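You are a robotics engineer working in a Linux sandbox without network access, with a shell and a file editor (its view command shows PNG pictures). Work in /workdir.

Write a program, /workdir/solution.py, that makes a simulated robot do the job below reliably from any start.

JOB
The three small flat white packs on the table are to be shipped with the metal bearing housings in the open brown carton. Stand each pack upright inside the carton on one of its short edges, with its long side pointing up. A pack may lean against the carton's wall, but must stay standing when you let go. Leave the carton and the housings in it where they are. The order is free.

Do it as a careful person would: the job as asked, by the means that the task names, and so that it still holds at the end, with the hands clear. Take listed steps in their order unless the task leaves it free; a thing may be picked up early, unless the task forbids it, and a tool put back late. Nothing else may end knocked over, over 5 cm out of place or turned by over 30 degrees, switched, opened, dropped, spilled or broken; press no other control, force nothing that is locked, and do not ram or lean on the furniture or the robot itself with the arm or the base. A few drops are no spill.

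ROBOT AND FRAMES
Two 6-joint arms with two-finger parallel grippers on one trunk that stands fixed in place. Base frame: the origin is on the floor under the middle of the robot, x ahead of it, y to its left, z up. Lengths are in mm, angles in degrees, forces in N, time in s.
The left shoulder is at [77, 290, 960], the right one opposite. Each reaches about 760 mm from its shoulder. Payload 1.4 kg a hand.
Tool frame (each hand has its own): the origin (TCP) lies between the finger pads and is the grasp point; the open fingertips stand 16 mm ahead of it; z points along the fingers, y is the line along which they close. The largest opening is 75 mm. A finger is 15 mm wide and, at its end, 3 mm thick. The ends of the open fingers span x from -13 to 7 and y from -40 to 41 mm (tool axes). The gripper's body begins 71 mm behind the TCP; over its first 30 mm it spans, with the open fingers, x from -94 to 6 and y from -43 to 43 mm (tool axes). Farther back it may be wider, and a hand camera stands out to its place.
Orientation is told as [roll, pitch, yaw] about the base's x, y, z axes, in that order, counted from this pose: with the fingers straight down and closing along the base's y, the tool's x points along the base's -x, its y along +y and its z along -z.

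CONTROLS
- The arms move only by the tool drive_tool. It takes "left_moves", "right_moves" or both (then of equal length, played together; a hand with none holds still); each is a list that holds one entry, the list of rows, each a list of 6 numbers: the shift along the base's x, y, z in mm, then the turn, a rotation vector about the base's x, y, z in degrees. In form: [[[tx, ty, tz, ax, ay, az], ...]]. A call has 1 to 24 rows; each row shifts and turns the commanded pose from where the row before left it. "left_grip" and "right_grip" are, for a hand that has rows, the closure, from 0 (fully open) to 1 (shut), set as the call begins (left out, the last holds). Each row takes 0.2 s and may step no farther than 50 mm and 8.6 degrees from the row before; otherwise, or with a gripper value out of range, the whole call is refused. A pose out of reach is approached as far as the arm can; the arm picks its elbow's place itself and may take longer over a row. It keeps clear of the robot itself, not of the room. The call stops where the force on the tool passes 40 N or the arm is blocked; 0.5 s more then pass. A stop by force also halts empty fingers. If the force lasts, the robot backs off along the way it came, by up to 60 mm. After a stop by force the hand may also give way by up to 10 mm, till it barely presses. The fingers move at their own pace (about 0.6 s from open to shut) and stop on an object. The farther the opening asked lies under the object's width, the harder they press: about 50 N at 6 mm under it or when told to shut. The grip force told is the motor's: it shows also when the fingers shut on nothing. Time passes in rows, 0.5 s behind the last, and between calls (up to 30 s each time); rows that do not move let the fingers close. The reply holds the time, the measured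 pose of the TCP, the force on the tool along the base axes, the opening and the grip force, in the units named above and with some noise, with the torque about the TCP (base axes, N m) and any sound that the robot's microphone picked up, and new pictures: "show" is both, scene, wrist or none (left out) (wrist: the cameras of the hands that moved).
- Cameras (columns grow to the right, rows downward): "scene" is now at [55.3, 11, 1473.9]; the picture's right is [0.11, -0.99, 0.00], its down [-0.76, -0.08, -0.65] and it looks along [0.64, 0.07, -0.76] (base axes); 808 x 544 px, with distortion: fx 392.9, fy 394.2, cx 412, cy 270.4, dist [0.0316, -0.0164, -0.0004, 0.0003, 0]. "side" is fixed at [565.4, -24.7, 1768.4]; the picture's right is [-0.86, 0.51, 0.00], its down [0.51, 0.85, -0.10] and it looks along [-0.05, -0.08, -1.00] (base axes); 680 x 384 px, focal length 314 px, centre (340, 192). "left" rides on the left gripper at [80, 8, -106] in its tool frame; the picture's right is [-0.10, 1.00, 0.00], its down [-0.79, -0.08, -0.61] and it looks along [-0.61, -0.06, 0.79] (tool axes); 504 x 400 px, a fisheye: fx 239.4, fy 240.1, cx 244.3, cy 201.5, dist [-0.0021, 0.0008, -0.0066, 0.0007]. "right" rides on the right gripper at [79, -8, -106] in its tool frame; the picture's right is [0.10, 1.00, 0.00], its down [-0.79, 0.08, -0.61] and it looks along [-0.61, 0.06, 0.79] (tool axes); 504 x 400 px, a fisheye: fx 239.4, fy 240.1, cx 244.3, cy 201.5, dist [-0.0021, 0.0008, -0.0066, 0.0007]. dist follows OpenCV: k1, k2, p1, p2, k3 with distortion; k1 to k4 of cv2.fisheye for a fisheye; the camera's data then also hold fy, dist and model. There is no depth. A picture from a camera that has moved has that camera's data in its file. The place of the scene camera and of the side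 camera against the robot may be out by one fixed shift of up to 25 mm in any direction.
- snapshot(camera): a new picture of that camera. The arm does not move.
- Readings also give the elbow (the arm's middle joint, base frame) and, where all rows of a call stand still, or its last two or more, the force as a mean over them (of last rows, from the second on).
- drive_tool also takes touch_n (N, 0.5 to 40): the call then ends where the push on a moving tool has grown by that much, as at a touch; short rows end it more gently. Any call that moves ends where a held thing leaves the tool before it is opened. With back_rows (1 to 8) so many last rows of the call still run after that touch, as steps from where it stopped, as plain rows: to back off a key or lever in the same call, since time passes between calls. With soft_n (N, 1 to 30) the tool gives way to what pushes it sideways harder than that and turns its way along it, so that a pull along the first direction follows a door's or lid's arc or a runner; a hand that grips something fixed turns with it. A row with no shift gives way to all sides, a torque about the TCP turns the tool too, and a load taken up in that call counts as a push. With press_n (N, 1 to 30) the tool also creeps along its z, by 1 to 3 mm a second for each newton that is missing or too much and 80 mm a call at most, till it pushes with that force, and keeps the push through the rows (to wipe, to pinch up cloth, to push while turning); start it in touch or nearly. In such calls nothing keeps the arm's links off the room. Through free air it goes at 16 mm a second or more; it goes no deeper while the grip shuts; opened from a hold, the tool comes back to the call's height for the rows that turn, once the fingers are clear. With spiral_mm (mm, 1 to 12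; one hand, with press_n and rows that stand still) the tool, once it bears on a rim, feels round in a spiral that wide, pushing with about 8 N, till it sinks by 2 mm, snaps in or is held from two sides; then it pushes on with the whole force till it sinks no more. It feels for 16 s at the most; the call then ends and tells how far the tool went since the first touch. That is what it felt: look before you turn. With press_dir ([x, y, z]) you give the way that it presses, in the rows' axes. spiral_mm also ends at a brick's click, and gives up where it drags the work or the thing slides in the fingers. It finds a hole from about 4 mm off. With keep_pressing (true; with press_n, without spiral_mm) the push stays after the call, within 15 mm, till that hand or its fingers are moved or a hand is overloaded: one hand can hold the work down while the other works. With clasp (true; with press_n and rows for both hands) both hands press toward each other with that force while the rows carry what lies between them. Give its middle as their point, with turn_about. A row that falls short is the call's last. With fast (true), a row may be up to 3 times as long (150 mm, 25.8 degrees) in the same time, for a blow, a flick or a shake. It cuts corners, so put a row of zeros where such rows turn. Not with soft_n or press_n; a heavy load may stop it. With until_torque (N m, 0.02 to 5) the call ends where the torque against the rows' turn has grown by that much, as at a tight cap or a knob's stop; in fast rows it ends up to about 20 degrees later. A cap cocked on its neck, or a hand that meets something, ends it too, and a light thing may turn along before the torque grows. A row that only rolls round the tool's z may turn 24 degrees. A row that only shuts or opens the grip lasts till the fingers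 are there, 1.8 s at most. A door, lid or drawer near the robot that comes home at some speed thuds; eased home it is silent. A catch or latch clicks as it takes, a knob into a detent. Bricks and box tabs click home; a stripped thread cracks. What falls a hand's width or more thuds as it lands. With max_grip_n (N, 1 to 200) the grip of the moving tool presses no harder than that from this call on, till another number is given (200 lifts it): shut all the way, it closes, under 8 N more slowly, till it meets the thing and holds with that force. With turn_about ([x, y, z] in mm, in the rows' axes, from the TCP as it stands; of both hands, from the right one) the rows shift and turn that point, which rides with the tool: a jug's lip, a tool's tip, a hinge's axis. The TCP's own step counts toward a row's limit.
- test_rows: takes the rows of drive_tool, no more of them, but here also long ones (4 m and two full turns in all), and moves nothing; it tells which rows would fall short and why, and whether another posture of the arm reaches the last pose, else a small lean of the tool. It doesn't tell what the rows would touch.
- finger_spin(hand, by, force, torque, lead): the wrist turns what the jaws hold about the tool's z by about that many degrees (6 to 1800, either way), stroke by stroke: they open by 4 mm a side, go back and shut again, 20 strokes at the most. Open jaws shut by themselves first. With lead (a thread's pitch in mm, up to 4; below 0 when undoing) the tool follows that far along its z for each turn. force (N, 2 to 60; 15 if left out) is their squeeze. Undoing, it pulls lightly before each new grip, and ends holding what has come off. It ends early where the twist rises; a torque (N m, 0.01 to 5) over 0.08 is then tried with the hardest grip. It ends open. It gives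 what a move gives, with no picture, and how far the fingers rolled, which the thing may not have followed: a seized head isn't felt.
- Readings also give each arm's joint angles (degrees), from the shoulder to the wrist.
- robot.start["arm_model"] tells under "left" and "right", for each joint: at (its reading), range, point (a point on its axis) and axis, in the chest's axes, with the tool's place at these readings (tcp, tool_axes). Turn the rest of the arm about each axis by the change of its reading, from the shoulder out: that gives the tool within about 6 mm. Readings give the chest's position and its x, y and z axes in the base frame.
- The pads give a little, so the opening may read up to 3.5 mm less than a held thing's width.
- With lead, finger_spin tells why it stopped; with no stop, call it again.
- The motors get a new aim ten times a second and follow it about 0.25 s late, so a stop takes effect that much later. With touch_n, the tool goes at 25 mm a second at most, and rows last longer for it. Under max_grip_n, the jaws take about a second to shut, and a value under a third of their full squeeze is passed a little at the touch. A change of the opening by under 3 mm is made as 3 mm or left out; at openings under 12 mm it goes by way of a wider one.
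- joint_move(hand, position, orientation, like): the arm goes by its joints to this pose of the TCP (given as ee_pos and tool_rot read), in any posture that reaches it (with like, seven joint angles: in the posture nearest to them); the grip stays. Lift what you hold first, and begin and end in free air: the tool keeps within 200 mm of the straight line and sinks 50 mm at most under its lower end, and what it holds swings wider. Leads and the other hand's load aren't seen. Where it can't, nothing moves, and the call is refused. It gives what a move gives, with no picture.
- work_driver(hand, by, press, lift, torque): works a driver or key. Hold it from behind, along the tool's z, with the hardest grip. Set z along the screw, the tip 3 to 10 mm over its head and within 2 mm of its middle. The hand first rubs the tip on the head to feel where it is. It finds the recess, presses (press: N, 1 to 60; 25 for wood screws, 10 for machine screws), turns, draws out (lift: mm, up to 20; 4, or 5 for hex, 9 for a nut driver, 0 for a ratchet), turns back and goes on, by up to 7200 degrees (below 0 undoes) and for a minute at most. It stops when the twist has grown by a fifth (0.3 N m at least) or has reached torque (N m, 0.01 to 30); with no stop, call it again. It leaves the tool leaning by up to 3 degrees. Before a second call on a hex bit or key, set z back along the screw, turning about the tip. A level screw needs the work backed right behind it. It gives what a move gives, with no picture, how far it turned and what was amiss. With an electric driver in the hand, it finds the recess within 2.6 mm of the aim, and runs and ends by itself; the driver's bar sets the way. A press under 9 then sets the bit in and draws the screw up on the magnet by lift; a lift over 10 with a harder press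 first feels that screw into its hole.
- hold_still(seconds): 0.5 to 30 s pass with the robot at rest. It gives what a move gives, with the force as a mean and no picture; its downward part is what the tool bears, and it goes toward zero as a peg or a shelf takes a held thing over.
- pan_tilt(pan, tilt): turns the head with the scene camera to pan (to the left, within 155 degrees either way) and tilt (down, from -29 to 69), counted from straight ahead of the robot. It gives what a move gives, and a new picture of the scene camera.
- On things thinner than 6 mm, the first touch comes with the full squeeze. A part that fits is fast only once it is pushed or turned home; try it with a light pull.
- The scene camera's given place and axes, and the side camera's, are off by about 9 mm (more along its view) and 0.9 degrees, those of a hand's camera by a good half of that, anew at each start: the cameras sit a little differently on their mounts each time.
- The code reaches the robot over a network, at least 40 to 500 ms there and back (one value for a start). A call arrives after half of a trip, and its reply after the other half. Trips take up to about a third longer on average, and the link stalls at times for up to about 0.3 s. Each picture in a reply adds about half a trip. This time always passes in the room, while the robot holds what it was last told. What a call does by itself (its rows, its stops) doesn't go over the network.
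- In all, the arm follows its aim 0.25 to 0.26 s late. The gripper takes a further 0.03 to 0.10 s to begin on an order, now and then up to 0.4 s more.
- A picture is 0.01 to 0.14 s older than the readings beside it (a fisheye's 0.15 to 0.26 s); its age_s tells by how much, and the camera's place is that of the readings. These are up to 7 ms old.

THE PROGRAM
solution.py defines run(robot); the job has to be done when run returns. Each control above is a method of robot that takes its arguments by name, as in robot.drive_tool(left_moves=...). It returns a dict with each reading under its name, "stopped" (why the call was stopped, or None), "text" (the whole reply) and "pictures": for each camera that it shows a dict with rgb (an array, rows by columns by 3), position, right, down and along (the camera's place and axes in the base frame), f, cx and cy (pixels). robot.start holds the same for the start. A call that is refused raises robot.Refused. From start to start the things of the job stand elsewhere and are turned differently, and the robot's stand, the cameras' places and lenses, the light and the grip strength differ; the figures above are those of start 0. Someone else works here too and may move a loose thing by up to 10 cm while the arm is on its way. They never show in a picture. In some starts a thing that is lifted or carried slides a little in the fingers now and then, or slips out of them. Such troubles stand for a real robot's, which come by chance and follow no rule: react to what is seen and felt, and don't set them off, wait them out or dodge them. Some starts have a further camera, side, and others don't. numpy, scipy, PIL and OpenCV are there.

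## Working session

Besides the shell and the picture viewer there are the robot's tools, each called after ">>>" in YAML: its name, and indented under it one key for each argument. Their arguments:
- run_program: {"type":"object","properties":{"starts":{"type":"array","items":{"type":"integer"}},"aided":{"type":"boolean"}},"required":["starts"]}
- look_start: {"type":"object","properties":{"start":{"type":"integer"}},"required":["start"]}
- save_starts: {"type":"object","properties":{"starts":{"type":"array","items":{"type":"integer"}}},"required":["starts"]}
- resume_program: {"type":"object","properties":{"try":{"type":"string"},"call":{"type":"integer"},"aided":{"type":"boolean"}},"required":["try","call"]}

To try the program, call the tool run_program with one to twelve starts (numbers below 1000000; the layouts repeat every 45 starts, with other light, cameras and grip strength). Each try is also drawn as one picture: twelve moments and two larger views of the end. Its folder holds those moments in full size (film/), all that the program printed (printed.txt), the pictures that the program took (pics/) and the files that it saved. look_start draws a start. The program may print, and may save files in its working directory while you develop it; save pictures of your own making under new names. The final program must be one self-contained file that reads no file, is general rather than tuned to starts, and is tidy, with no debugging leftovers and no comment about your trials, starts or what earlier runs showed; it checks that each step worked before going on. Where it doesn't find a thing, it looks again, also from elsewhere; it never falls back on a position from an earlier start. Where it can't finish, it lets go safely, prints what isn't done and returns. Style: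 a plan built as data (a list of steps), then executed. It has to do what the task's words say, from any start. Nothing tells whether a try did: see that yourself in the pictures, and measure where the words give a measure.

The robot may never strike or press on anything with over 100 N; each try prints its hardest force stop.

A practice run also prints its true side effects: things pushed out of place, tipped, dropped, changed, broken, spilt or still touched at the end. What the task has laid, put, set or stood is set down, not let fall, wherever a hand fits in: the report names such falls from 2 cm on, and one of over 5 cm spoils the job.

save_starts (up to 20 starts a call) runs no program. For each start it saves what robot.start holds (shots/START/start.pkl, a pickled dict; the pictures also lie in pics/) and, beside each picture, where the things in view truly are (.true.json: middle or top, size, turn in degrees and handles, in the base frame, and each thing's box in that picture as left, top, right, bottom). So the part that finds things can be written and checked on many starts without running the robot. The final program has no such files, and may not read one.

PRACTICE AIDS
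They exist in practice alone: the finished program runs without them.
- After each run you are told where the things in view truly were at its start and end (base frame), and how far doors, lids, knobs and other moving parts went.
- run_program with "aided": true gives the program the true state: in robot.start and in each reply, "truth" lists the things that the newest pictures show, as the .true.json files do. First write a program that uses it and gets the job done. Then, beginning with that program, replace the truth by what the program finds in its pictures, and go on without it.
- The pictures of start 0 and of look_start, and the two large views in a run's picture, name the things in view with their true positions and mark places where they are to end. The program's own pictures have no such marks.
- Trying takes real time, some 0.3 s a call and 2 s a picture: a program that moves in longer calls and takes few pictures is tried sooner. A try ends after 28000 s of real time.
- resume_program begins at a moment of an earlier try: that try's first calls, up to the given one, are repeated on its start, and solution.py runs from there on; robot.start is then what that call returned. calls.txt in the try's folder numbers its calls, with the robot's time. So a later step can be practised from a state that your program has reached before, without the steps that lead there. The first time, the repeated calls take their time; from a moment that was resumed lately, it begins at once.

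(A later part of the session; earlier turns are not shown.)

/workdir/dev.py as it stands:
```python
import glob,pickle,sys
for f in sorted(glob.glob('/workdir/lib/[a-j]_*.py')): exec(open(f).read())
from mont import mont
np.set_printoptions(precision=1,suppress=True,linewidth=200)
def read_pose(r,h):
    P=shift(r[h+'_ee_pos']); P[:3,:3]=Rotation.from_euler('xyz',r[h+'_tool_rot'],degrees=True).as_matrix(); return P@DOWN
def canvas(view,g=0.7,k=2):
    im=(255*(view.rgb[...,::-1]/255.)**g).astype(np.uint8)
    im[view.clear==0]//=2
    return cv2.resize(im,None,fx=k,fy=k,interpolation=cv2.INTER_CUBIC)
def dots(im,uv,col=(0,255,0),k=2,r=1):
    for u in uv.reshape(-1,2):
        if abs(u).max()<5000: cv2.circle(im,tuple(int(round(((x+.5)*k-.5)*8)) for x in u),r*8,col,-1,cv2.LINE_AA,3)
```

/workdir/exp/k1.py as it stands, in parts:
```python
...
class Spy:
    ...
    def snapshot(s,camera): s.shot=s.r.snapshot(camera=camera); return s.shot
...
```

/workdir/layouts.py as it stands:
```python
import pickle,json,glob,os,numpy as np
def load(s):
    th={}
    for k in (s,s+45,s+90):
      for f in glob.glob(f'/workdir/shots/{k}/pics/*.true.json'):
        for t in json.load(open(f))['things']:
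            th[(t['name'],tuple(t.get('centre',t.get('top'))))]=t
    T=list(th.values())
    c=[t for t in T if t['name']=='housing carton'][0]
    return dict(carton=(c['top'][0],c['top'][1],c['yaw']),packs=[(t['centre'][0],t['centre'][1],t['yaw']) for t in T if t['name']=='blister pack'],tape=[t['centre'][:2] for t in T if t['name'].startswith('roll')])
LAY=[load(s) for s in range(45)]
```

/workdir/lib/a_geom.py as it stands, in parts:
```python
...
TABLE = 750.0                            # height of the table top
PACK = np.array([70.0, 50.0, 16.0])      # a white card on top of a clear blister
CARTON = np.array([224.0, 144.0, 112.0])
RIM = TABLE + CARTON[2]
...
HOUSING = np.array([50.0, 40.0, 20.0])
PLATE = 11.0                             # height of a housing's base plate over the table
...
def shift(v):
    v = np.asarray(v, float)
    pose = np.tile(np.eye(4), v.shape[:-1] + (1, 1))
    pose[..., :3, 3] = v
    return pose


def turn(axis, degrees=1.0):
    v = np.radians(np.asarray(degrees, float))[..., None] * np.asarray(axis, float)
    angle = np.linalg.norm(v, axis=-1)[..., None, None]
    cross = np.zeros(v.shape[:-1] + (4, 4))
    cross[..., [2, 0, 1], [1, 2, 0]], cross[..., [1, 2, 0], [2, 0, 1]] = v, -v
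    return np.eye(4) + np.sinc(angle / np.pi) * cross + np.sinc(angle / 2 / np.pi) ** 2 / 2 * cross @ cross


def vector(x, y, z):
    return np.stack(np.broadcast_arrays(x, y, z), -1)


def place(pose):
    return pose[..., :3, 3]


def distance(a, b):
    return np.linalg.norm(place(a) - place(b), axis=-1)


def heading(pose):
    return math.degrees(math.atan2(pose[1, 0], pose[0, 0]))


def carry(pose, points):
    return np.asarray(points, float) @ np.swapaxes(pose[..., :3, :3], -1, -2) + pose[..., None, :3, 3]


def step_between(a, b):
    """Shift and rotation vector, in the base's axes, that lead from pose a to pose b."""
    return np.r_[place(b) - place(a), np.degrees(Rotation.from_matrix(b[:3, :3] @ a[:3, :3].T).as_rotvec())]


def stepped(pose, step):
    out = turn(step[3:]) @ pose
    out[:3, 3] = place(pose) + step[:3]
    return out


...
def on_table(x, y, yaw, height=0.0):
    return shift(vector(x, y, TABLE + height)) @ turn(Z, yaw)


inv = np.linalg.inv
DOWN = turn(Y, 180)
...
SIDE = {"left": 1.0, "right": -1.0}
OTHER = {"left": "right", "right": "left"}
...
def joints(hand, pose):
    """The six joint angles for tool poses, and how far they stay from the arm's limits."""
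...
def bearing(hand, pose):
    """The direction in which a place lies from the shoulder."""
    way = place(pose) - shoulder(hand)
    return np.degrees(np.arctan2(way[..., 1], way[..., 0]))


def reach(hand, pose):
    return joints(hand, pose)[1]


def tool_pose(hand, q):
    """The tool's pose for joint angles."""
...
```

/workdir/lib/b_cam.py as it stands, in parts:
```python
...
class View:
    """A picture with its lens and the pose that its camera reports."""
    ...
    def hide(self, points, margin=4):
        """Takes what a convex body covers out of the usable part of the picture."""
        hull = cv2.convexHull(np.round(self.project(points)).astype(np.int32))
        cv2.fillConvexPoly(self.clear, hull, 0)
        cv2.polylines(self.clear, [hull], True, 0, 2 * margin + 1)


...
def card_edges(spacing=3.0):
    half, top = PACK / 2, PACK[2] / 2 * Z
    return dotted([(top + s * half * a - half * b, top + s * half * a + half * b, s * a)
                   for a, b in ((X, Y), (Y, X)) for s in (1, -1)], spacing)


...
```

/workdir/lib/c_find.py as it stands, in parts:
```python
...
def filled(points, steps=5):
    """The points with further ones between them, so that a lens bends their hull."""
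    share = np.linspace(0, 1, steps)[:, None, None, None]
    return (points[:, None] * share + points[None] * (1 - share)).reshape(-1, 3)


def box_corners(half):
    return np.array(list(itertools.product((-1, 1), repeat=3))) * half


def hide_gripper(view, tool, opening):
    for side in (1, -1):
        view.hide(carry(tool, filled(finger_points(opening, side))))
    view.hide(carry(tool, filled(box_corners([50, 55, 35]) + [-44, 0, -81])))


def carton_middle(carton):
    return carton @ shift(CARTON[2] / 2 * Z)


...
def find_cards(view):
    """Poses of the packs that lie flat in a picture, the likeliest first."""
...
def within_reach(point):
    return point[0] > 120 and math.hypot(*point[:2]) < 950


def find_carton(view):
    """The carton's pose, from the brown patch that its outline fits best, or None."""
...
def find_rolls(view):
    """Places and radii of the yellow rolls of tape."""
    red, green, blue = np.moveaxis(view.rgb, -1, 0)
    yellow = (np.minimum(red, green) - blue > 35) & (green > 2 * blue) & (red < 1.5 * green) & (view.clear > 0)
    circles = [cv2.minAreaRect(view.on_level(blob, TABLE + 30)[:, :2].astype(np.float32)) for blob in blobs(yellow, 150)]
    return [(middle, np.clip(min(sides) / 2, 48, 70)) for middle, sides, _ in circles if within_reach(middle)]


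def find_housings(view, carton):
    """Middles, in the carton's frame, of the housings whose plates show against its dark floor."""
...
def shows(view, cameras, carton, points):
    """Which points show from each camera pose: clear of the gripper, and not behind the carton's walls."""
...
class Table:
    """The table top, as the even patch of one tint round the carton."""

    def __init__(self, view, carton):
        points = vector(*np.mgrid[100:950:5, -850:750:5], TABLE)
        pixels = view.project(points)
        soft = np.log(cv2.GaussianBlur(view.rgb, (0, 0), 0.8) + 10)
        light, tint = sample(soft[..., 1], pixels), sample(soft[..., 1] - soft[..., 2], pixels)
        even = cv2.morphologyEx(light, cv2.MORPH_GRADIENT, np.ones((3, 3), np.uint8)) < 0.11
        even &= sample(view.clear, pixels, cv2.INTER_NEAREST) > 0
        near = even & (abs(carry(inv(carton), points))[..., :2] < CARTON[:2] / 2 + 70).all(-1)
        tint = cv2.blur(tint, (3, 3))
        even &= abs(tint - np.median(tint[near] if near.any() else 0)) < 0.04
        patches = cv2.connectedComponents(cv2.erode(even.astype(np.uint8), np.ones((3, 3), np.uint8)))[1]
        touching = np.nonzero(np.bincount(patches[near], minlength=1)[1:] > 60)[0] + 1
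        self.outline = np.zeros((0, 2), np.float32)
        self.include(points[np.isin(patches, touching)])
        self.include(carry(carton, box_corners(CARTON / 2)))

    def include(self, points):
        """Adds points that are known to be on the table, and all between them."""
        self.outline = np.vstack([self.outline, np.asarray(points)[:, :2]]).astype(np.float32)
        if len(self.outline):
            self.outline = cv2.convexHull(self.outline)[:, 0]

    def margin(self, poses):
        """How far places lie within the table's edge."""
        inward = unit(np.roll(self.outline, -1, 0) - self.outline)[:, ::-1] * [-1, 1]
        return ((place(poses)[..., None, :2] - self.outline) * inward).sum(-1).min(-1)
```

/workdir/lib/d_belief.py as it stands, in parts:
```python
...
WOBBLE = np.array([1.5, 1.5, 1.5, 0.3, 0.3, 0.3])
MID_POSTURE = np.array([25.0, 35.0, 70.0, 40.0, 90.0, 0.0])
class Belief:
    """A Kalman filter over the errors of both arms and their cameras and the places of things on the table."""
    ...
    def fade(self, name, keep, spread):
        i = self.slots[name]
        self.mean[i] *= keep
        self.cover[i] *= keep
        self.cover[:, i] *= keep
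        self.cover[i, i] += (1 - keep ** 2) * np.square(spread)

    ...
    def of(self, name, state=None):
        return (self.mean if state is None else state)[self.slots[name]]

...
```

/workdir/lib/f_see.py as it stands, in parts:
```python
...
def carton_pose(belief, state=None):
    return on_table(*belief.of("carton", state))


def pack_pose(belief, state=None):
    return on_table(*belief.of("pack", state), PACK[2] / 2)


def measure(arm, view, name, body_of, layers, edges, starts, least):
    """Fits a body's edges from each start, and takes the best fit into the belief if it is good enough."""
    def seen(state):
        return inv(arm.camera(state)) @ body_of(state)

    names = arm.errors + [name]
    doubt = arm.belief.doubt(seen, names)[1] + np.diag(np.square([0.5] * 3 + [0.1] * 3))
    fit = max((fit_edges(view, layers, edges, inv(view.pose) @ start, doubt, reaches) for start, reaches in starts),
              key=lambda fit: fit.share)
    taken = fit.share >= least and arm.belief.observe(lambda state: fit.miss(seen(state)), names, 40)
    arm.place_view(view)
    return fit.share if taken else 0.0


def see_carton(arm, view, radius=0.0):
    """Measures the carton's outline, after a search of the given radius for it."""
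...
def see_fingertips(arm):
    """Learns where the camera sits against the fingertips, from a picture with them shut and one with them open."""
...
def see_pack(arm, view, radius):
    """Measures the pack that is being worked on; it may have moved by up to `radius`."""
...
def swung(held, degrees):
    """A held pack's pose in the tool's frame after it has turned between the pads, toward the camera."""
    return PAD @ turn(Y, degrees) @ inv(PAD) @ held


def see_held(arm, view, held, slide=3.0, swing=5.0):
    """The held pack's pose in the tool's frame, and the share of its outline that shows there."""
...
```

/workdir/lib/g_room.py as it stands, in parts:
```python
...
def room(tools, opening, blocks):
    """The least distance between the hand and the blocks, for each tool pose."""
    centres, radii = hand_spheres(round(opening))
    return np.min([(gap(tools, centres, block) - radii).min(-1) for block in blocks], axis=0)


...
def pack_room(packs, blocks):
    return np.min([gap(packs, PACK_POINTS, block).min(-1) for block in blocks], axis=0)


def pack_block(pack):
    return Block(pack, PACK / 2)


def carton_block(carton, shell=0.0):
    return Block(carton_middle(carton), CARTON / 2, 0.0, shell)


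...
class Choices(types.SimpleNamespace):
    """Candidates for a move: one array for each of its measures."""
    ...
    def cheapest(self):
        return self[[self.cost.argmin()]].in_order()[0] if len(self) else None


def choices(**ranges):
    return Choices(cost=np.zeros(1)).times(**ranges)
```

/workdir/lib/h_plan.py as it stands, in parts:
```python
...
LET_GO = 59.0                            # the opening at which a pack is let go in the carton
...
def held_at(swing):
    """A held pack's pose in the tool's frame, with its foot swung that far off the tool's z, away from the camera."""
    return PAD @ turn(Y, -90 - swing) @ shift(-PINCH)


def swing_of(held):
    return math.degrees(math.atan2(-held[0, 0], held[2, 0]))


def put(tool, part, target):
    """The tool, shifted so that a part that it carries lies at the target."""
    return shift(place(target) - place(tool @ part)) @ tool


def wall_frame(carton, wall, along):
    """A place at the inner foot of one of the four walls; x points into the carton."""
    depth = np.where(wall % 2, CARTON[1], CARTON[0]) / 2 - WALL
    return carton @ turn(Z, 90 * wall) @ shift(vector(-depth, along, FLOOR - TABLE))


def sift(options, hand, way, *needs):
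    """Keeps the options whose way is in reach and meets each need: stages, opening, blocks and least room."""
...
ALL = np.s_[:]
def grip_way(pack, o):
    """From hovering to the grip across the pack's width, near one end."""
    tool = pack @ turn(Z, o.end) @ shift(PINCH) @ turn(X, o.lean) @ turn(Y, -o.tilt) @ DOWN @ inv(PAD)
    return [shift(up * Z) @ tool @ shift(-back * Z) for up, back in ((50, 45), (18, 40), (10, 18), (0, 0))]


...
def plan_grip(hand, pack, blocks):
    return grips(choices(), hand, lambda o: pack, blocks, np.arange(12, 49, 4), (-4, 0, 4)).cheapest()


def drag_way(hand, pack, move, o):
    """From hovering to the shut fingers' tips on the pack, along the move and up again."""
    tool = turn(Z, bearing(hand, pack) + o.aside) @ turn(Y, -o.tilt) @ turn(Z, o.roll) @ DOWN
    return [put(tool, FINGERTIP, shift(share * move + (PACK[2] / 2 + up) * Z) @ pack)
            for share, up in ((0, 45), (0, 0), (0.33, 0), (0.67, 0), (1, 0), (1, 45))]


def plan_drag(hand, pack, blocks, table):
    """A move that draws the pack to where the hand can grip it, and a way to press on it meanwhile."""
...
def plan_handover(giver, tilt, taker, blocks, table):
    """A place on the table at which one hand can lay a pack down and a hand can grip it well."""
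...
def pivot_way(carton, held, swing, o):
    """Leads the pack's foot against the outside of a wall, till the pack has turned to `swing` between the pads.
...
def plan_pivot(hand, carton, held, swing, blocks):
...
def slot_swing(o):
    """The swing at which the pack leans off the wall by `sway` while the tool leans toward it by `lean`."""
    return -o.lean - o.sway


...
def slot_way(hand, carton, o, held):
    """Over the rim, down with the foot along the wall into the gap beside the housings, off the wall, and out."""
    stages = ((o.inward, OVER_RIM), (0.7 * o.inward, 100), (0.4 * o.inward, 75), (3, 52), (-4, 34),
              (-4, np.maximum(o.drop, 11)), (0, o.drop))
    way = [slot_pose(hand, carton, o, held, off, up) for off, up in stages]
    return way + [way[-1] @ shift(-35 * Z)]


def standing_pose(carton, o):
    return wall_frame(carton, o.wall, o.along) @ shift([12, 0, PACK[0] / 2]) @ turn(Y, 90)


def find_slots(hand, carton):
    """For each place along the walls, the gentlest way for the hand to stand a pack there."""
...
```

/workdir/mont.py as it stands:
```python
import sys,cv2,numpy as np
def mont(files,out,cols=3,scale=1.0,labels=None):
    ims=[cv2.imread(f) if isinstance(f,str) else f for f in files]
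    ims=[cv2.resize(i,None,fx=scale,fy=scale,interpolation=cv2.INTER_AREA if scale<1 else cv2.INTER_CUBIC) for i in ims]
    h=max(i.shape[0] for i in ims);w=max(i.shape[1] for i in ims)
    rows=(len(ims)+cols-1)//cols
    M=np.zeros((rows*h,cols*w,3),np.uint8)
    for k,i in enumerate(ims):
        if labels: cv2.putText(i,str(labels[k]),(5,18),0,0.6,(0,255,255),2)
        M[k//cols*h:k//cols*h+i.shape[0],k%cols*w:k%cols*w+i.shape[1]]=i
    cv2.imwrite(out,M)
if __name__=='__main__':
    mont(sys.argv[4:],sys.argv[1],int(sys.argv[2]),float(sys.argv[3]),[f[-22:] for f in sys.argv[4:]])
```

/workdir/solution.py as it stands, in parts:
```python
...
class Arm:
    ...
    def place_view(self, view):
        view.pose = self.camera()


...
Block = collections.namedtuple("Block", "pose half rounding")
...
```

```bash
cd /workdir && cat > lib/e_arm.py <<'EOF'


# ----------------------------------------------------------------------------- the arms and the head

STICTION = np.array([0.24, 0.5, 0.36, 0.34, 0.36, 0.3])   # degrees by which a joint stays behind its command


class Trouble(Exception):
    """A step did not go as it should."""


def row_share(step):
    """How many full rows a step takes."""
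    return max(np.linalg.norm(step[:3]) / 48, np.linalg.norm(step[3:]) / 8.3)


class Arm:
    """Moves one hand. Poses are true ones, save for `read` and `aim`, which are in the motors' terms."""

    def __init__(self, robot, hand, belief):
        self.robot, self.hand, self.belief = robot, hand, belief
        self.take(robot.start)
        self.aim = self.read
        self.held = None                 # the held pack's pose in the tool's frame
        self.way_out = []                # poses that lead back into free air
        self.oriented = self.knows_tips = False
        self.view = View(robot.start["pictures"][hand])
        self.lens = inv(self.read) @ self.view.pose
        self.errors = [(hand, name) for name in ("offsets", "gains", "wobble", "mount")]
        for name, spread in zip(self.errors, ([2.5] * 6, [0.015] * 6, WOBBLE, [4.5] * 3 + [0.5] * 3)):
            belief.start(name, 0.0, spread)

    def take(self, reply):
        self.read = shift(reply[self.hand + "_ee_pos"])
        self.read[:3, :3] = Rotation.from_euler("xyz", reply[self.hand + "_tool_rot"], degrees=True).as_matrix()
        self.read = self.read @ DOWN
        self.opening = reply[self.hand + "_gripper_width"]
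        self.force = np.array(reply[self.hand + "_contact_force"])
        self.reply = reply

    def angles(self, pose):
        return joints(self.hand, pose)[0]

    def joint_errors(self, q, state=None):
        offsets, gains = (self.belief.of(name, state) for name in self.errors[:2])
        return offsets + gains * (q - MID_POSTURE)

    def tool(self, state=None):
        """Where the tool truly is."""
        q = self.angles(self.read)
        told, true = tool_pose(self.hand, [q, q + self.joint_errors(q, state)])
        return stepped(true @ inv(told) @ self.read, self.belief.of(self.errors[2], state))

    def mount(self, state=None):
        """The camera's pose in the tool's frame."""
        return stepped(self.lens, self.belief.of(self.errors[3], state))

    def camera(self, state=None):
        return self.tool(state) @ self.mount(state)

    def angles_for(self, pose):
        """The joints' readings at which the tool is truly at a pose."""
        q = self.angles(stepped(pose, -self.belief.of(self.errors[2])))
        return q - self.joint_errors(q - self.joint_errors(q))

    def drive(self, aims, pace=1.0, rest=1, grip=None, **options):
        """Leads the commanded pose through `aims`."""
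        rows, last = [], self.aim
        for aim in aims:
            step = step_between(last, aim)
            count = max(1, math.ceil(row_share(step) / pace))
            rows += [(step / count).tolist()] * count
            last = aim
        rows += [[0.0] * 6] * rest
        if grip is not None:
            options[self.hand + "_grip"] = grip
        for i in range(0, len(rows), 24):
            before = self.read
            self.take(self.robot.drive_tool(**{self.hand + "_moves": [rows[i:i + 24]]}, **options))
            self.belief.fade(self.errors[2], math.exp(-row_share(step_between(before, self.read)) / 5), WOBBLE)
            self.aim = self.read
            if self.held is not None and ("left the tool" in self.reply["text"] or self.opening < PACK[1] - 8):
                self.held = None
                raise Trouble("the pack slipped out of the fingers")
            if self.reply["stopped"]:
                raise Trouble(f"the {self.hand} arm was stopped: {self.reply['stopped']}")
            if "out of reach" in self.reply["text"]:
                return
        self.aim = last

    def glide(self, *poses, pace=0.5):
        """Goes straight through the poses, with each joint's command leading it by what it sticks."""
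        q = self.angles(self.read)
        lead, aims = self.angles(self.aim) - q, []
        for goal in map(self.angles_for, poses):
            way = np.sign(goal - q) * (abs(goal - q) > 0.04)
            lead = np.where(way == 0, lead, way * np.clip(way * lead, STICTION, 3 * STICTION))
            aims.append(tool_pose(self.hand, goal + lead))
            q = goal
        self.drive(aims, pace)

    def swing(self, *poses, pace=1.0):
        """Goes through the poses with all joints turning evenly in between."""
        aims, last = [], self.aim
        for goal in map(self.angles_for, poses):
            start = self.angles(last)
            way = tool_pose(self.hand, np.linspace(start, goal + STICTION * np.sign(goal - start), 120))
            for pose, following in zip(way[:-1], way[1:]):
                if row_share(step_between(last, following)) > 0.98 * pace:
                    aims.append(pose)
                    last = pose
            last = way[-1]
            aims.append(last)
        self.drive(aims)

    def settle(self, pose, within=1.3, tries=3):
        """Corrects the tool's pose, and tells how far off it stays."""
        for _ in range(tries):
            step = step_between(self.tool(), pose)
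            if max(np.linalg.norm(step[:3]), np.linalg.norm(step[3:])) < within:
                break
            self.glide(stepped(self.tool(), 0.85 * step))
        return distance(self.tool(), pose)

    def open_to(self, opening):
        if abs(opening - self.opening) > 2:
            self.drive([], rest=4, grip=1 - opening / 75, max_grip_n=200)

    def look(self):
        self.view = View(self.robot.snapshot(camera=self.hand)["pictures"][self.hand])
        self.view.pose = self.camera()
        hide_gripper(self.view, self.tool(), self.opening)
        return self.view


class Head:
    """The scene camera, with the error of its given pose."""

    def __init__(self, robot, belief):
        self.robot, self.belief, self.errors = robot, belief, ["head"]
        belief.start("head", 0.0, [15.0] * 3 + [0.8] * 3)
        self.told = View(robot.start["pictures"]["scene"]).pose

    def camera(self, state=None):
        return stepped(self.told, self.belief.of("head", state))

    def look(self, pan=None, tilt=None):
        reply = self.robot.snapshot(camera="scene") if pan is None else self.robot.pan_tilt(pan=pan, tilt=tilt)
        view = View(reply["pictures"]["scene"])
        self.told = view.pose
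        view.pose = self.camera()
        return view
EOF
python - <<'EOF'
s=open('/workdir/lib/f_see.py').read()
s=s.replace("    arm.place_view(view)\n","    view.pose = arm.camera()\n")
open('/workdir/lib/f_see.py','w').write(s)
s=open('/workdir/lib/c_find.py').read()
s=s.replace('''"""The table top, as the even patch of one tint round the carton."""''','''"""The table top: what lies between the things on it, and the even patch of that tint around them."""''')
s=s.replace("def __init__(self, view, carton):","def __init__(self, view, things):\n        self.outline = np.zeros((0, 2), np.float32)\n        self.include(things)")
s=s.replace("        near = even & (abs(carry(inv(carton), points))[..., :2] < CARTON[:2] / 2 + 70).all(-1)\n","        near = even & (self.margin(shift(points)) > 0)\n")
s=s.replace('''        self.outline = np.zeros((0, 2), np.float32)
        self.include(points[np.isin(patches, touching)])
        self.include(carry(carton, box_corners(CARTON / 2)))
''','''        self.include(points[np.isin(patches, touching)])
''')
s=s.replace('''        self.outline = np.vstack([self.outline, np.asarray(points)[:, :2]]).astype(np.float32)
        if len(self.outline):
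            self.outline = cv2.convexHull(self.outline)[:, 0]
''','''        self.outline = cv2.convexHull(np.vstack([self.outline, np.asarray(points)[:, :2]]).astype(np.float32))[:, 0]
''').replace("> 60)[0] + 1","> 25)[0] + 1")
open('/workdir/lib/c_find.py','w').write(s)
EOF
cat >> lib/h_plan.py <<'EOF'


def slot_gap(carton, slots, housings):
    """The width of the free floor along the wall at each slot, as far as the housings have been seen."""
    width = np.full(len(slots), 20.0)
    frames = inv(wall_frame(np.eye(4), slots.wall, slots.along))
    for x, y in housings:
        corners = carry(frames, box_corners(HOUSING / 2) + [x, y, 0])
        beside = (corners[..., 1].min(-1) < PACK[1] / 2 + 2) & (corners[..., 1].max(-1) > -PACK[1] / 2 - 2)
        width = np.where(beside, np.minimum(width, corners[..., 0].min(-1)), width)
    return width


def slots_fit(carton, slots, packs):
    """Which slots stay open beside each of the standing packs."""
    held = held_at(slot_swing(slots))
    ways = np.array([slot_way(hand, carton, slots, held) for hand in SIDE])
    way = np.where((slots.hand == "left")[:, None, None], *ways)
    carried = np.concatenate([way[[3, 6]] @ held, [standing_pose(carton, slots)]])
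    return np.array([(room(way[6], LET_GO, [pack_block(pack)]) > 7) & (room(way[3], 50, [pack_block(pack)]) > 7)
                     & (pack_room(carried, [pack_block(pack)]).min(0) > 8) for pack in packs]).reshape(-1, len(slots))


def assign(carton, slots, costs, first=None):
    """The order of the packs and a slot for each. `costs` tells, by pack and hand, what it takes to get hold of it."""
    fits = slots_fit(carton, slots, standing_pose(carton, slots))
    best = (np.inf, [])
    for order in itertools.permutations(costs):
        if first not in (None, order[0]):
            continue
        picks = np.ix_(*[np.arange(len(slots))] * len(order))
        total = sum(slots.cost[i] + (1.2 - 0.1 * n) * np.where(slots.hand == "left", *costs[pack])[i]
                    for n, (pack, i) in enumerate(zip(order, picks)))
        total = total + sum(300.0 * ~fits[i, j] for i, j in itertools.combinations(picks, 2))
        if total.min() < best[0]:
            chosen = np.unravel_index(total.argmin(), total.shape)
            best = (total.min(), [(pack, slots[[i]].cheapest()) for pack, i in zip(order, chosen)])
    return best[1]


def plan_view(arm, carton, points, blocks, away_from=()):
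    """A tool pose well above the things from which the camera sees most of the points, from near."""
    middle = shift([*np.mean(points, axis=0)[:2], TABLE])
    o = choices(out=np.arange(-210, 61, 30), aside=(-60, -30, 0, 30, 60), up=(250, 290, 330, 370), tilt=range(0, 49, 12),
                lean=(-16, 0, 16), roll=(-90, -45, 0, 45, 90))
    frame = middle @ turn(Z, bearing(arm.hand, middle))
    tools = put(frame @ turn(Y, -o.tilt) @ turn(X, o.lean) @ turn(Z, o.roll) @ DOWN, arm.mount(),
                frame @ shift(vector(o.out, o.aside, o.up)))
    o.tool, o.cost = tools, o.up / 100 + abs(o.roll) / 180 + abs(o.lean) / 32 + np.hypot(o.out, o.aside) / 200
    o = sift(o[tools[:, 2, 3] > RIM + 45], arm.hand, [tools[tools[:, 2, 3] > RIM + 45]], (ALL, 75, blocks, 45))
    o.cost = o.cost - 20 * shows(arm.view, o.tool @ arm.mount(), carton, points).mean(-1)
    for pose in away_from:
        o.cost = o.cost + np.maximum(70 - distance(o.tool, pose), 0) / 5
    return o.cheapest().tool


LIFTS = np.array([[0, -lift, 0.6 * lift, 0.2 * lift, 0, 0] for lift in (0, 5, 11, 20)])


def plan_travel(arm, goal, blocks):
    """Poses on the way to a goal in free air. The arm lifts at either end, as far as it takes to keep well clear."""
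    start, end = arm.angles(arm.tool()), arm.angles(goal)
    best = (np.inf, None)
    for first, last in itertools.product(LIFTS, LIFTS):
        corners = [start, start + first, end + last, end]
        way = tool_pose(arm.hand, np.concatenate([np.linspace(a, b, count, endpoint=False) for a, b, count in
                                                  zip(corners, corners[1:], (5, 24, 5))] + [[end]]))
        clear = room(way, arm.opening, blocks)
        if arm.held is not None:
            clear = np.minimum(clear, pack_room(way @ arm.held, blocks))
        tightness = np.maximum(36 - (clear[1:] + clear[:-1]) / 2, 0) ** 3 / 400
        cost = (distance(way[1:], way[:-1]) + 1) @ (1 + tightness) + 1000 * (reach(arm.hand, way[1:]).min() < 1)
        if cost < best[0]:
            best = (cost, [way[i] for i, lift in ((5, first), (29, last)) if lift.any()] + [goal])
    return best[1]
EOF
cat > lib/i_job.py <<'EOF'


# ----------------------------------------------------------------------------- the steps of the job

PACKS = 3
GRIP_FORCE = 5.0                         # light enough for a pack to turn between the pads
HOME = {hand: shift([250, 450 * side, 1000]) @ DOWN for hand, side in SIDE.items()}


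class Job:
    """What is known of the table, and the steps that work on it. A step raises Trouble unless it has worked."""

    def __init__(self, robot):
        self.belief = Belief()
        self.head = Head(robot, self.belief)
        self.arms = {hand: Arm(robot, hand, self.belief) for hand in SIDE}
        self.lying = {}                  # poses of the packs on the table, by number
        self.standing = []               # poses of the packs in the carton, in its frame
        self.housings = []
        self.bad_slots = []              # where a pack would not go down, in the carton's frame
        self.mistakes = []               # what looked like a pack from afar, and not from near
        self.rolls = []
        self.table = None

    @property
    def carton(self):
        return carton_pose(self.belief)

    def beside_carton(self, but=None):
        packs = [pack_block(pack) for number, pack in self.lying.items() if number != but]
        return packs + [Block(on_table(*middle, 0, 24), 24 * Z, radius) for middle, radius in self.rolls]

    def blocks(self, but=None):
        return self.beside_carton(but) + ([] if self.table is None else [carton_block(self.carton)])

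    def hide_carton(self, view):
        view.hide(carry(carton_middle(self.carton), filled(box_corners(CARTON / 2))), 2)

    # ---- moving about

    def travel(self, arm, goal):
        arm.swing(*plan_travel(arm, goal, self.blocks() + [TABLE_BLOCK]), pace=1.0 if arm.held is None else 0.7)
        arm.way_out = []
        if arm.settle(goal, within=6) > 20:
            raise Trouble(f"the {arm.hand} hand did not get where it should")

    def back_out(self, arm):
        way, arm.way_out = arm.way_out, []
        if way:
            arm.glide(*way)

    def park(self, hand):
        arm = self.arms[hand]
        self.back_out(arm)
        if distance(arm.tool(), HOME[hand]) > 60:
            self.travel(arm, HOME[hand])

    def use(self, hand):
        self.park(OTHER[hand])
        return self.arms[hand]

    # ---- looking

    def survey(self):
        """Finds the carton, the packs and what else is on the table, with the head turned several ways if need be."""
        for hand in SIDE:
            self.park(hand)
        wanted = PACKS - len(self.standing) - sum(arm.held is not None for arm in self.arms.values())
        cards, view = [], None
        for gaze in ((), (0, 55), (-25, 52), (25, 52), (0, 42)):
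            picture = self.head.look(*gaze)
            if not self.place_carton(picture):
                continue
            view = picture
            self.hide_carton(view)
            for card in find_cards(view):
                if within_reach(place(card)) and all(distance(card, other) > 35 for other in cards + self.mistakes):
                    cards.append(card)
            if len(cards) >= wanted:
                break
        if view is None:
            raise Trouble("the carton is not to be seen")
        self.lying = dict(enumerate(sorted(cards, key=lambda card: distance(card, self.carton) > 450)[:wanted]))
        self.rolls = find_rolls(view)
        things = np.vstack([carry(self.carton, box_corners(CARTON / 2))] + [place(p) for p in self.lying.values()])
        self.table = self.table or Table(view, things)

    def place_carton(self, view):
        if "carton" in self.belief.slots and see_carton(self.head, view):
            return True
        carton = find_carton(view)
        if carton is None:
            return False
        known = heading(self.carton) if "carton" in self.belief.slots else 0.0
        self.belief.start("carton", [*place(carton)[:2], known + (heading(carton) - known + 90) % 180 - 90], [30, 30, 5])
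        see_carton(self.head, view, 14)
        return True

    def orient(self, hand):
        """Learns how far the arm is from its readings, by measuring the carton from several places."""
        arm = self.use(hand)
        if arm.oriented:
            return
        arm.open_to(75)
        outline = carry(carton_middle(self.carton), filled(box_corners(CARTON / 2)[1::2], 3))
        seen, tried = 0, []
        while seen < 2 and len(tried) < 5:
            arm.look()
            tried.append(plan_view(arm, self.carton, outline, [carton_block(shift(25 * Z) @ self.carton)], tried))
            self.travel(arm, tried[-1])
            seen += see_carton(arm, arm.look(), 25 if seen else 70) > 0
        if not seen:
            raise Trouble(f"the {hand} hand's camera does not find the carton")
        arm.oriented = True
        floor = vector(*np.mgrid[-95:96:19, -55:56:22].reshape(2, -1), PLATE)
        for middle in find_housings(self.look_into_carton(arm, carry(self.carton, floor), tried), self.carton):
            if all(np.linalg.norm(middle - other) > 20 for other in self.housings):
                self.housings.append(middle)

    def look_into_carton(self, arm, points, away_from=()):
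        self.travel(arm, plan_view(arm, self.carton, points, self.blocks(), away_from))
        view = arm.look()
        see_carton(arm, view) or see_carton(arm, view, 20)
        return view

    def sight_pack(self, arm, number, radius):
        """Measures a lying pack from the hand's camera; it has to be within `radius` of where it is expected."""
        view = arm.look()
        self.hide_carton(view)
        if not see_pack(arm, view, radius):
            raise Trouble("the pack is not where it was")
        self.lying[number] = pack_pose(self.belief)
        return self.lying[number]

    def approach(self, arm, number, hover):
        """Goes to a pose over a pack, and measures the pack and, if need be, the fingertips."""
        self.travel(arm, hover)
        self.belief.start("pack", [*place(self.lying[number])[:2], heading(self.lying[number])], [12, 12, 6])
        pack = self.sight_pack(arm, number, 45)
        arm.knows_tips = arm.knows_tips or see_fingertips(arm)
        return pack

    def sight_held(self, arm, swings=(0,)):
        """Measures the pack in the fingers, and the carton."""
        view = arm.look()
        held, share = max((see_held(arm, view, swung(arm.held, swing)) for swing in swings), key=lambda f: f[1])
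        if share > 0.6 and swing_of(held) < 28:
            arm.held = held
        view.hide(carry(arm.tool() @ arm.held, box_corners(PACK / 2)))
        return share > 0.6, see_carton(arm, view) or see_carton(arm, view, 20)

    # ---- handling

    def drag(self, hand, number):
        """Draws a pack over the table to where the hand can grip it."""
        plan = plan_drag(hand, self.lying[number], self.blocks(number), self.table)
        if not plan:
            raise Trouble("there is no way to draw the pack nearer")
        self.orient(plan.hand)
        arm = self.use(plan.hand)
        arm.open_to(75)
        goal = place(self.lying[number]) + plan.move
        hover = drag_way(arm.hand, self.lying[number], plan.move, plan.press)[0]
        pack = self.approach(arm, number, hover)
        arm.open_to(0)
        for up in (22, 3):
            way = drag_way(arm.hand, pack, goal - place(pack), plan.press)
            arm.way_out = [way[0]]
            arm.glide(shift(up * Z) @ way[1])
            arm.settle(shift(up * Z) @ way[1], 2)
        arm.drive([shift(-10 * Z) @ arm.aim], pace=0.1)
        start, pressing = arm.tool(), arm.aim
        arm.way_out = [way[-1]]
        arm.drive([shift(place(way[4]) - place(way[1])) @ pressing], pace=0.14)
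        self.lying[number] = shift((place(arm.tool()) - place(start)) * [1, 1, 0]) @ pack
        self.back_out(arm)
        arm.open_to(75)
        self.belief.start("pack", [*place(self.lying[number])[:2], heading(pack)], [12, 12, 6])
        self.sight_pack(arm, number, 45)

    def grip(self, hand, number):
        """Takes a pack across its width, near one end, and lifts it."""
        self.orient(hand)
        arm = self.use(hand)
        arm.open_to(75)
        for attempt in range(3):
            plan = plan_grip(hand, self.lying[number], self.blocks(number))
            if not plan:
                raise Trouble("there is no way to grip the pack")
            hover = grip_way(self.lying[number], plan)[0]
            if attempt and row_share(step_between(arm.tool(), hover)) < 1.5:
                break
            self.approach(arm, number, hover)
        arm.way_out = [hover]
        for stage in (1, 2):
            pose = grip_way(self.lying[number], plan)[stage]
            arm.glide(pose)
            arm.settle(pose, 3)
            self.sight_pack(arm, number, 20)
        pack = self.lying[number]
        pose = grip_way(pack, plan)[-1]
        arm.glide(shift(1.5 * Z) @ pose, pace=0.25)
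        arm.settle(pose)
        arm.drive([], rest=8, grip=1, max_grip_n=GRIP_FORCE)
        if abs(arm.opening - PACK[1]) > 4:
            arm.open_to(75)
            raise Trouble("the fingers missed the pack")
        held = inv(arm.tool()) @ pack @ turn(Z, plan.end)
        arm.held = put(held_at(swing_of(held)), np.eye(4), shift(place(held) * [1, 0, 1]))
        del self.lying[number]
        arm.way_out = [shift(30 * Z) @ pose]
        self.back_out(arm)

    def hand_over(self, giver, taker, number):
        """Lays the held pack down where the other hand can grip it."""
        arm = self.use(giver)
        tilt = min(90 - swing_of(arm.held), 48)
        plan = plan_handover(giver, tilt, taker, self.blocks(), self.table)
        if not plan:
            raise Trouble("there is no place to hand the pack over")
        way = grip_way(plan.pack, types.SimpleNamespace(end=0, lean=0, tilt=tilt))
        pose = plan.pack @ inv(swung(arm.held, swing_of(arm.held) + tilt - 90))
        self.travel(arm, shift(35 * Z) @ pose)
        arm.way_out = way[2::-1]
        arm.glide(shift(3 * Z) @ pose, pace=0.25)
        arm.settle(pose, 2)
        arm.held = None
        arm.open_to(75)
        self.lying[number] = plan.pack
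        self.back_out(arm)

    def pivot(self, hand, swing):
        """Turns the held pack between the pads, against the carton's outside, till it hangs as the slot needs."""
        arm = self.use(hand)
        for _ in range(3):
            if swing_of(arm.held) < swing + 2:
                return
            plan = plan_pivot(hand, self.carton, arm.held, swing - 2, self.beside_carton())
            if not plan:
                raise Trouble("there is no place to turn the pack upright")
            self.travel(arm, pivot_way(self.carton, arm.held, swing - 2, plan)[0])
            self.sight_held(arm)
            way = pivot_way(self.carton, arm.held, swing - 2, plan)
            arm.way_out = way[-2:]
            for poses in (way[1:3], way[3:5], way[5:7]):
                arm.glide(*poses, pace=0.4)
                arm.settle(poses[-1], 2 if poses[-1] is way[6] else 3)
            arm.held = swung(arm.held, swing_of(arm.held) - swing + 2)
            self.back_out(arm)
            self.sight_held(arm, (0, -10, 10))
        raise Trouble("the pack does not turn between the pads")

    def lower(self, hand, slot):
        """Lets the pack down along the wall into the gap beside the housings, and lets go."""
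        arm = self.use(hand)
        self.travel(arm, slot_way(hand, self.carton, slot, arm.held)[0])
        self.sight_held(arm, (0, -10, 10))
        way = slot_way(hand, self.carton, slot, arm.held)
        arm.way_out = way[2::-1]
        arm.glide(*way[1:4], pace=0.4)
        arm.settle(way[3], 2)
        view = arm.look()
        view.hide(carry(arm.tool() @ arm.held, box_corners(PACK / 2)))
        see_carton(arm, view)
        way = slot_way(hand, self.carton, slot, swung(arm.held, max(swing_of(arm.held) - slot_swing(slot), 0) * 0))
        for pose in way[4:7]:
            arm.glide(pose, pace=0.2)
            arm.settle(pose, 1.5, 2)
        arm.held = None
        arm.open_to(LET_GO)
        arm.way_out = [way[7], way[1], way[0]]
        self.standing.append(standing_pose(np.eye(4), slot))
        self.back_out(arm)

    def check(self, hand):
        arm = self.use(hand)
        arm.open_to(75)
        arm.look()
        pose = self.carton @ self.standing[-1]
        self.look_into_carton(arm, carry(pose, card_edges(8)[0]))


# ----------------------------------------------------------------------------- the plan

Step = collections.namedtuple("Step", "what action arguments")


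def routes(job, number):
    """For each hand, what it costs to get a lying pack into it, and the steps that do so."""
    pack, blocks, found = job.lying[number], job.blocks(number), {}
    for hand in SIDE:
        take = [Step(f"grip pack {number + 1} with the {hand} hand", job.grip, (hand, number))]
        grip = plan_grip(hand, pack, blocks)
        found[hand] = (grip.cost if grip else 100.0, take)
        drag = found[hand][0] > 9 and plan_drag(hand, pack, blocks, job.table)
        if drag and drag.cost < found[hand][0]:
            found[hand] = (drag.cost, [Step(f"draw pack {number + 1} nearer", job.drag, (hand, number))] + take)
    for hand, other in OTHER.items():
        cost, steps = found[other]
        if cost + 22 < found[hand][0]:
            found[hand] = (cost + 22, steps + [Step(f"lay pack {number + 1} down for the {hand} hand", job.hand_over,
                                                   (other, hand, number)), found[hand][1][-1]])
    return found


def open_slots(job):
    """The places at which either hand can still stand a pack; tight ones cost more."""
    carton = job.carton
    left, right = (vars(find_slots(hand, carton)) for hand in SIDE)
    slots = Choices(**{name: np.concatenate([left[name], right[name]]) for name in left})
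    slots.cost = slots.cost + (20 - slot_gap(carton, slots, job.housings)) ** 2 + 2 * (slots.wall % 2 == 0)
    return slots[slots_fit(carton, slots, [carton @ pack for pack in job.standing]).all(0)]


def plan_packs(job):
    """The steps that stand the packs which are left."""
    ways = {number: routes(job, number) for number in job.lying}
    costs = {number: [way[hand][0] for hand in SIDE] for number, way in ways.items()}
    plan = []
    for number, slot in assign(job.carton, open_slots(job), costs):
        hand = str(slot.hand)
        plan += ways[number][hand][1]
        plan += [Step(f"turn pack {number + 1} upright", job.pivot, (hand, slot_swing(slot))),
                 Step(f"stand pack {number + 1} in the carton", job.lower, (hand, slot)),
                 Step(f"check that pack {number + 1} stands", job.check, (hand,))]
    return plan


def execute(plan):
    for step in plan:
        print(step.what)
        step.action(*step.arguments)


def run(robot):
    job = Job(robot)
    execute([Step("survey the table", job.survey, ())] + [Step("orient", job.orient, (hand,)) for hand in SIDE])
    for _ in range(4):
        try:
            execute([Step("survey the table", job.survey, ())])
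            if not job.lying:
                break
            execute(plan_packs(job))
        except Trouble as trouble:
            print("trouble:", trouble)
            if any(arm.held is not None for arm in job.arms.values()):
                break
    for hand in SIDE:
        job.park(hand)
EOF
cat > t15.py <<'EOF'
from dev import *
from layouts import LAY
import time
class FT:
    def __init__(s,l): s.o=Table.__new__(Table); s.o.outline=np.zeros((0,2),np.float32); C=on_table(*l['carton']); pts=np.vstack([carry(C,box_corners(CARTON/2))]+[[p[0],p[1],0] for p in l['packs']]); 
    
for k in map(int,sys.argv[1:]):
    l=LAY[k]; st=pickle.load(open(f'shots/{k}/start.pkl','rb')); j=Job(types.SimpleNamespace(start=st)); t=time.time()
    j.belief.start('carton',l['carton'],[1,1,1]); j.lying={i:on_table(*p,8) for i,p in enumerate(l['packs'])}; j.rolls=[(t_,50) for t_ in l['tape']]
    v=View(st['pictures']['scene']); j.hide_carton(v)
    j.table=Table(v,np.vstack([carry(j.carton,box_corners(CARTON/2))]+[place(p) for p in j.lying.values()]))
    w={n:routes(j,n) for n in j.lying}; t1=time.time()
    A=assign(j.carton,open_slots(j),{n:[x[h][0] for h in SIDE] for n,x in w.items()}); s=f'{k} {t1-t:.0f}+{time.time()-t1:.0f}s '
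    for n,sl in A:
        h=str(sl.hand); c,steps=w[n][h]
        g=plan_grip(h,j.lying[n],j.blocks(n)); b=90-(g.tilt if g and len(steps)==1 else 40); del j.lying[n]
        pv=plan_pivot(h,j.carton,held_at(b),slot_swing(sl)-2,j.beside_carton())
        s+=f"| {h[0]} {''.join(x.action.__name__[0] for x in steps)}{c:.0f} pv{pv and round(pv.cost)} w{sl.wall} a{sl.along} t{sl.tip} l{sl.lean} s{sl.sway} d{sl.drop} c{sl.cost:.0f} "
    print(s,flush=True)
EOF
(python t15.py $(seq 0 22) > v/o1.txt 2>&1 &) ; python t15.py $(seq 23 44) > v/o2.txt 2>&1; sleep 20; cat v/o1.txt v/o2.txt
```

```text
0 0+1s | r g0 pv3 w0 a24 t18 l16 s15 d16 c18 | l dg12 pv7 w3 a12 t30 l8 s11 d9 c16 | r dg13 pv5 w1 a-18 t-30 l8 s11 d0 c14 
1 0+2s | l g2 pv3 w3 a24 t12 l8 s11 d0 c2 | l dg10 pv2 w3 a-48 t0 l8 s11 d0 c1 | r dg15 pv1 w1 a48 t0 l4 s11 d0 c1 
2 0+2s | r g0 pv1 w3 a-24 t0 l0 s11 d0 c1 | r g0 pv1 w3 a48 t0 l4 s11 d0 c0 | l dg10 pv2 w1 a-36 t6 l4 s11 d0 c1 
3 0+2s | r g0 pv1 w1 a48 t0 l8 s11 d0 c1 | l g2 pv2 w0 a6 t0 l4 s11 d0 c3 | l dg11 pv1 w3 a-30 t6 l0 s11 d0 c1 
4 0+1s | l g0 pv1 w0 a-12 t0 l0 s11 d0 c2 | l g8 pv7 w1 a-48 t0 l0 s11 d0 c0 | l dg10 pv1 w1 a24 t0 l0 s11 d0 c0 
5 0+2s | r g0 pv0 w3 a-48 t0 l4 s11 d0 c1 | l g0 pv1 w2 a-12 t0 l4 s11 d0 c2 | l g2 pv1 w3 a42 t0 l4 s11 d0 c0 
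6 0+1s | r g0 pv4 w3 a-24 t18 l28 s23 d28 c44 | l g0 pv4 w2 a36 t24 l16 s19 d16 c27 | l g0 pv4 w3 a48 t-6 l28 s15 d28 c23 
7 0+1s | l g0 pv2 w0 a12 t0 l20 s15 d16 c11 | l dg11 pv5 w1 a-6 t-24 l0 s11 d0 c6 | l g100 pv4 w3 a6 t24 l4 s11 d0 c6 
8 0+2s | l g0 pv0 w3 a-66 t-6 l0 s11 d0 c1 | l g0 pv0 w3 a18 t6 l8 s11 d0 c1 | r dg10 pv1 w1 a24 t0 l8 s11 d0 c0 
9 0+1s | r g0 pv1 w3 a-36 t0 l8 s11 d0 c1 | l g0 pv1 w2 a-12 t0 l0 s11 d0 c3 | l g0 pv1 w3 a36 t0 l0 s11 d0 c1 
10 0+2s | r g0 pv1 w1 a24 t-12 l-4 s11 d0 c2 | l g0 pv3 w0 a-24 t-18 l8 s11 d9 c11 | l g0 pv3 w3 a-24 t12 l16 s15 d0 c9 
11 0+2s | l g0 pv2 w3 a-24 t12 l12 s11 d0 c4 | r dg10 pv1 w0 a12 t0 l12 s11 d0 c3 | r g100 pv1 w1 a24 t-12 l0 s11 d0 c2 
12 0+2s | l g0 pv1 w3 a-48 t0 l0 s11 d0 c1 | l g1 pv1 w3 a24 t0 l4 s11 d0 c1 | r g3 pv0 w1 a48 t0 l0 s11 d0 c1 
13 0+1s | r g1 pv7 w1 a-48 t6 l28 s15 d28 c24 | l g6 pv13 w0 a36 t24 l12 s15 d16 c17 | l dg9 pv4 w1 a54 t0 l24 s19 d16 c21 
14 0+2s | l g1 pv2 w1 a36 t-6 l0 s11 d0 c1 | r g2 pv1 w1 a-48 t0 l8 s11 d0 c1 | l dg10 pv1 w3 a-36 t6 l-4 s11 d0 c1 
15 0+1s | l g0 pv1 w1 a-24 t-12 l4 s11 d0 c2 | l g5 pv2 w1 a48 t0 l0 s11 d0 c1 | l dg10 pv1 w0 a0 t0 l0 s11 d0 c3 
16 0+1s | r dg9 pv3 w1 a-12 t18 l-4 s11 d0 c5 | r dghg36 pv2 w2 a6 t6 l16 s15 d0 c7 | r dghg37 pv2 w3 a12 t-18 l8 s11 d0 c4 
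17 0+2s | r g0 pv1 w1 a-36 t0 l0 s11 d0 c0 | l g0 pv1 w3 a-48 t0 l0 s11 d0 c0 | r g2 pv1 w1 a36 t0 l0 s11 d0 c0 
18 0+2s | r g0 pv0 w3 a30 t-6 l0 s11 d0 c1 | l g0 pv2 w1 a30 t12 l12 s11 d0 c3 | r g2 pv1 w1 a-36 t6 l0 s11 d0 c1 
19 0+2s | r g0 pv0 w1 a-36 t0 l8 s11 d0 c0 | l g0 pv0 w3 a-48 t0 l0 s11 d0 c1 | r dg8 pv0 w1 a36 t0 l8 s11 d0 c0 
20 0+1s | r g0 pv1 w3 a-66 t-12 l16 s15 d0 c5 | l g3 pv7 w3 a-6 t-24 l8 s11 d0 c7 | r g100 pv1 w2 a24 t18 l0 s11 d0 c6 
21 0+1s | l g0 pv1 w1 a24 t12 l8 s11 d0 c3 | l g2 pv2 w1 a-48 t0 l8 s11 d0 c1 | l dg12 pv2 w2 a0 t0 l8 s11 d0 c3 
22 0+1s | l g0 pv1 w0 a-12 t0 l0 s11 d0 c2 | l g4 pv3 w1 a24 t0 l0 s11 d0 c0 | r g100 pv1 w1 a-48 t0 l4 s11 d0 c0 
23 0+1s | r g0 pv0 w1 a-48 t0 l0 s11 d0 c0 | r g100 pv0 w1 a24 t0 l4 s11 d0 c0 | r g100 pv0 w2 a-12 t0 l0 s11 d0 c2 
24 0+2s | r g0 pv1 w1 a-30 t-6 l4 s11 d0 c1 | l g0 pv1 w1 a36 t-6 l-4 s11 d0 c1 | l g1 pv2 w3 a-36 t6 l0 s11 d0 c1 
25 0+2s | r g0 pv1 w3 a-24 t-12 l0 s11 d0 c2 | l g0 pv1 w1 a-48 t0 l4 s11 d0 c1 | r g0 pv1 w3 a48 t0 l0 s11 d0 c1 
26 0+2s | r g0 pv1 w1 a36 t-6 l12 s11 d0 c2 | l g2 pv4 w0 a-12 t-6 l8 s11 d0 c3 | l g100 pv1 w3 a-36 t6 l8 s11 d0 c1 
27 0+2s | r g0 pv1 w1 a48 t0 l0 s11 d0 c1 | l g0 pv2 w0 a-18 t-12 l12 s11 d0 c6 | l g0 pv2 w3 a-24 t12 l12 s11 d0 c3 
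28 0+1s | r g0 pv1 w3 a-48 t0 l0 s11 d0 c0 | l g0 pv1 w3 a24 t0 l0 s11 d0 c0 | l g0 pv1 w2 a0 t0 l0 s11 d0 c2 
29 0+2s | l g0 pv0 w1 a-48 t0 l0 s11 d0 c0 | l g0 pv0 w1 a24 t0 l0 s11 d0 c1 | l g6 pv2 w3 a0 t0 l0 s11 d0 c0 
30 0+1s | l g0 pv4 w1 a-12 t-30 l-4 s11 d0 c13 | r g0 pv3 w0 a24 t18 l16 s15 d16 c17 | l dg16 pv4 w3 a18 t30 l8 s11 d0 c12 
31 0+1s | r g0 pv2 w1 a-6 t24 l0 s11 d9 c8 | r dg12 pv3 w2 a0 t-6 l20 s15 d16 c15 | r g100 pv5 w3 a6 t-24 l0 s11 d9 c8 
32 0+1s | r g0 pv1 w0 a12 t0 l4 s11 d0 c3 | l g6 pv2 w3 a-36 t0 l4 s11 d0 c1 | l g100 pv1 w3 a36 t0 l0 s11 d0 c1 
33 0+1s | r g0 pv1 w1 a-48 t0 l0 s11 d0 c1 | l g2 pv1 w0 a-12 t0 l0 s11 d0 c3 | l g100 pv1 w1 a24 t0 l0 s11 d0 c1 
34 0+2s | r g0 pv1 w1 a-48 t-6 l8 s11 d0 c1 | l g0 pv0 w1 a30 t0 l0 s11 d0 c1 | l g0 pv0 w3 a-48 t0 l0 s11 d0 c1 
35 0+1s | r g0 pv1 w2 a6 t6 l12 s11 d0 c4 | l g2 pv8 w1 a18 t30 l8 s11 d0 c10 | r dg16 pv2 w3 a24 t-12 l8 s11 d0 c2 
36 0+2s | r g0 pv1 w2 a-24 t-6 l8 s11 d0 c3 | r g0 pv1 w3 a18 t-12 l0 s11 d0 c2 | l g0 pv2 w1 a-24 t12 l16 s15 d0 c7 
37 0+1s | l g0 pv1 w3 a24 t12 l4 s11 d0 c2 | l g0 pv1 w3 a-48 t0 l4 s11 d0 c1 | r g0 pv1 w1 a36 t-6 l12 s11 d0 c2 
38 0+2s | l g0 pv2 w1 a-36 t6 l16 s15 d0 c4 | r g16 pvNone w2 a0 t0 l12 s11 d0 c3 | r g100 pv1 w3 a24 t-12 l0 s11 d0 c2 
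39 0+1s | r g0 pv2 w3 a24 t30 l8 s11 d0 c10 | l g7 pv2 w2 a0 t0 l0 s11 d0 c3 | l g100 pv0 w3 a-48 t0 l0 s11 d0 c1 
40 0+1s | r g0 pv1 w1 a30 t24 l8 s11 d0 c7 | r g0 pv1 w2 a-18 t-12 l12 s11 d0 c6 | r dg16 pv2 w1 a-30 t12 l12 s11 d9 c5 
41 0+2s | l g0 pv0 w3 a-30 t-6 l-4 s11 d0 c1 | r g0 pv1 w3 a48 t0 l4 s11 d0 c1 | l dg9 pv0 w1 a-48 t0 l4 s11 d0 c0 
42 0+1s | r g0 pv1 w3 a-48 t0 l12 s11 d0 c2 | l g0 pv1 w2 a-12 t0 l4 s11 d0 c3 | l g0 pv1 w3 a42 t0 l8 s11 d0 c1 
43 0+2s | r g0 pv1 w1 a36 t0 l8 s11 d0 c1 | l g0 pv0 w3 a-48 t0 l0 s11 d0 c0 | l g14 pvNone w3 a24 t0 l0 s11 d0 c1 
44 0+1s | l g0 pv0 w1 a30 t0 l0 s11 d0 c0 | r g1 pv2 w2 a12 t0 l4 s11 d0 c3 | r dg13 pv2 w1 a-42 t0 l8 s11 d0 c1 
```

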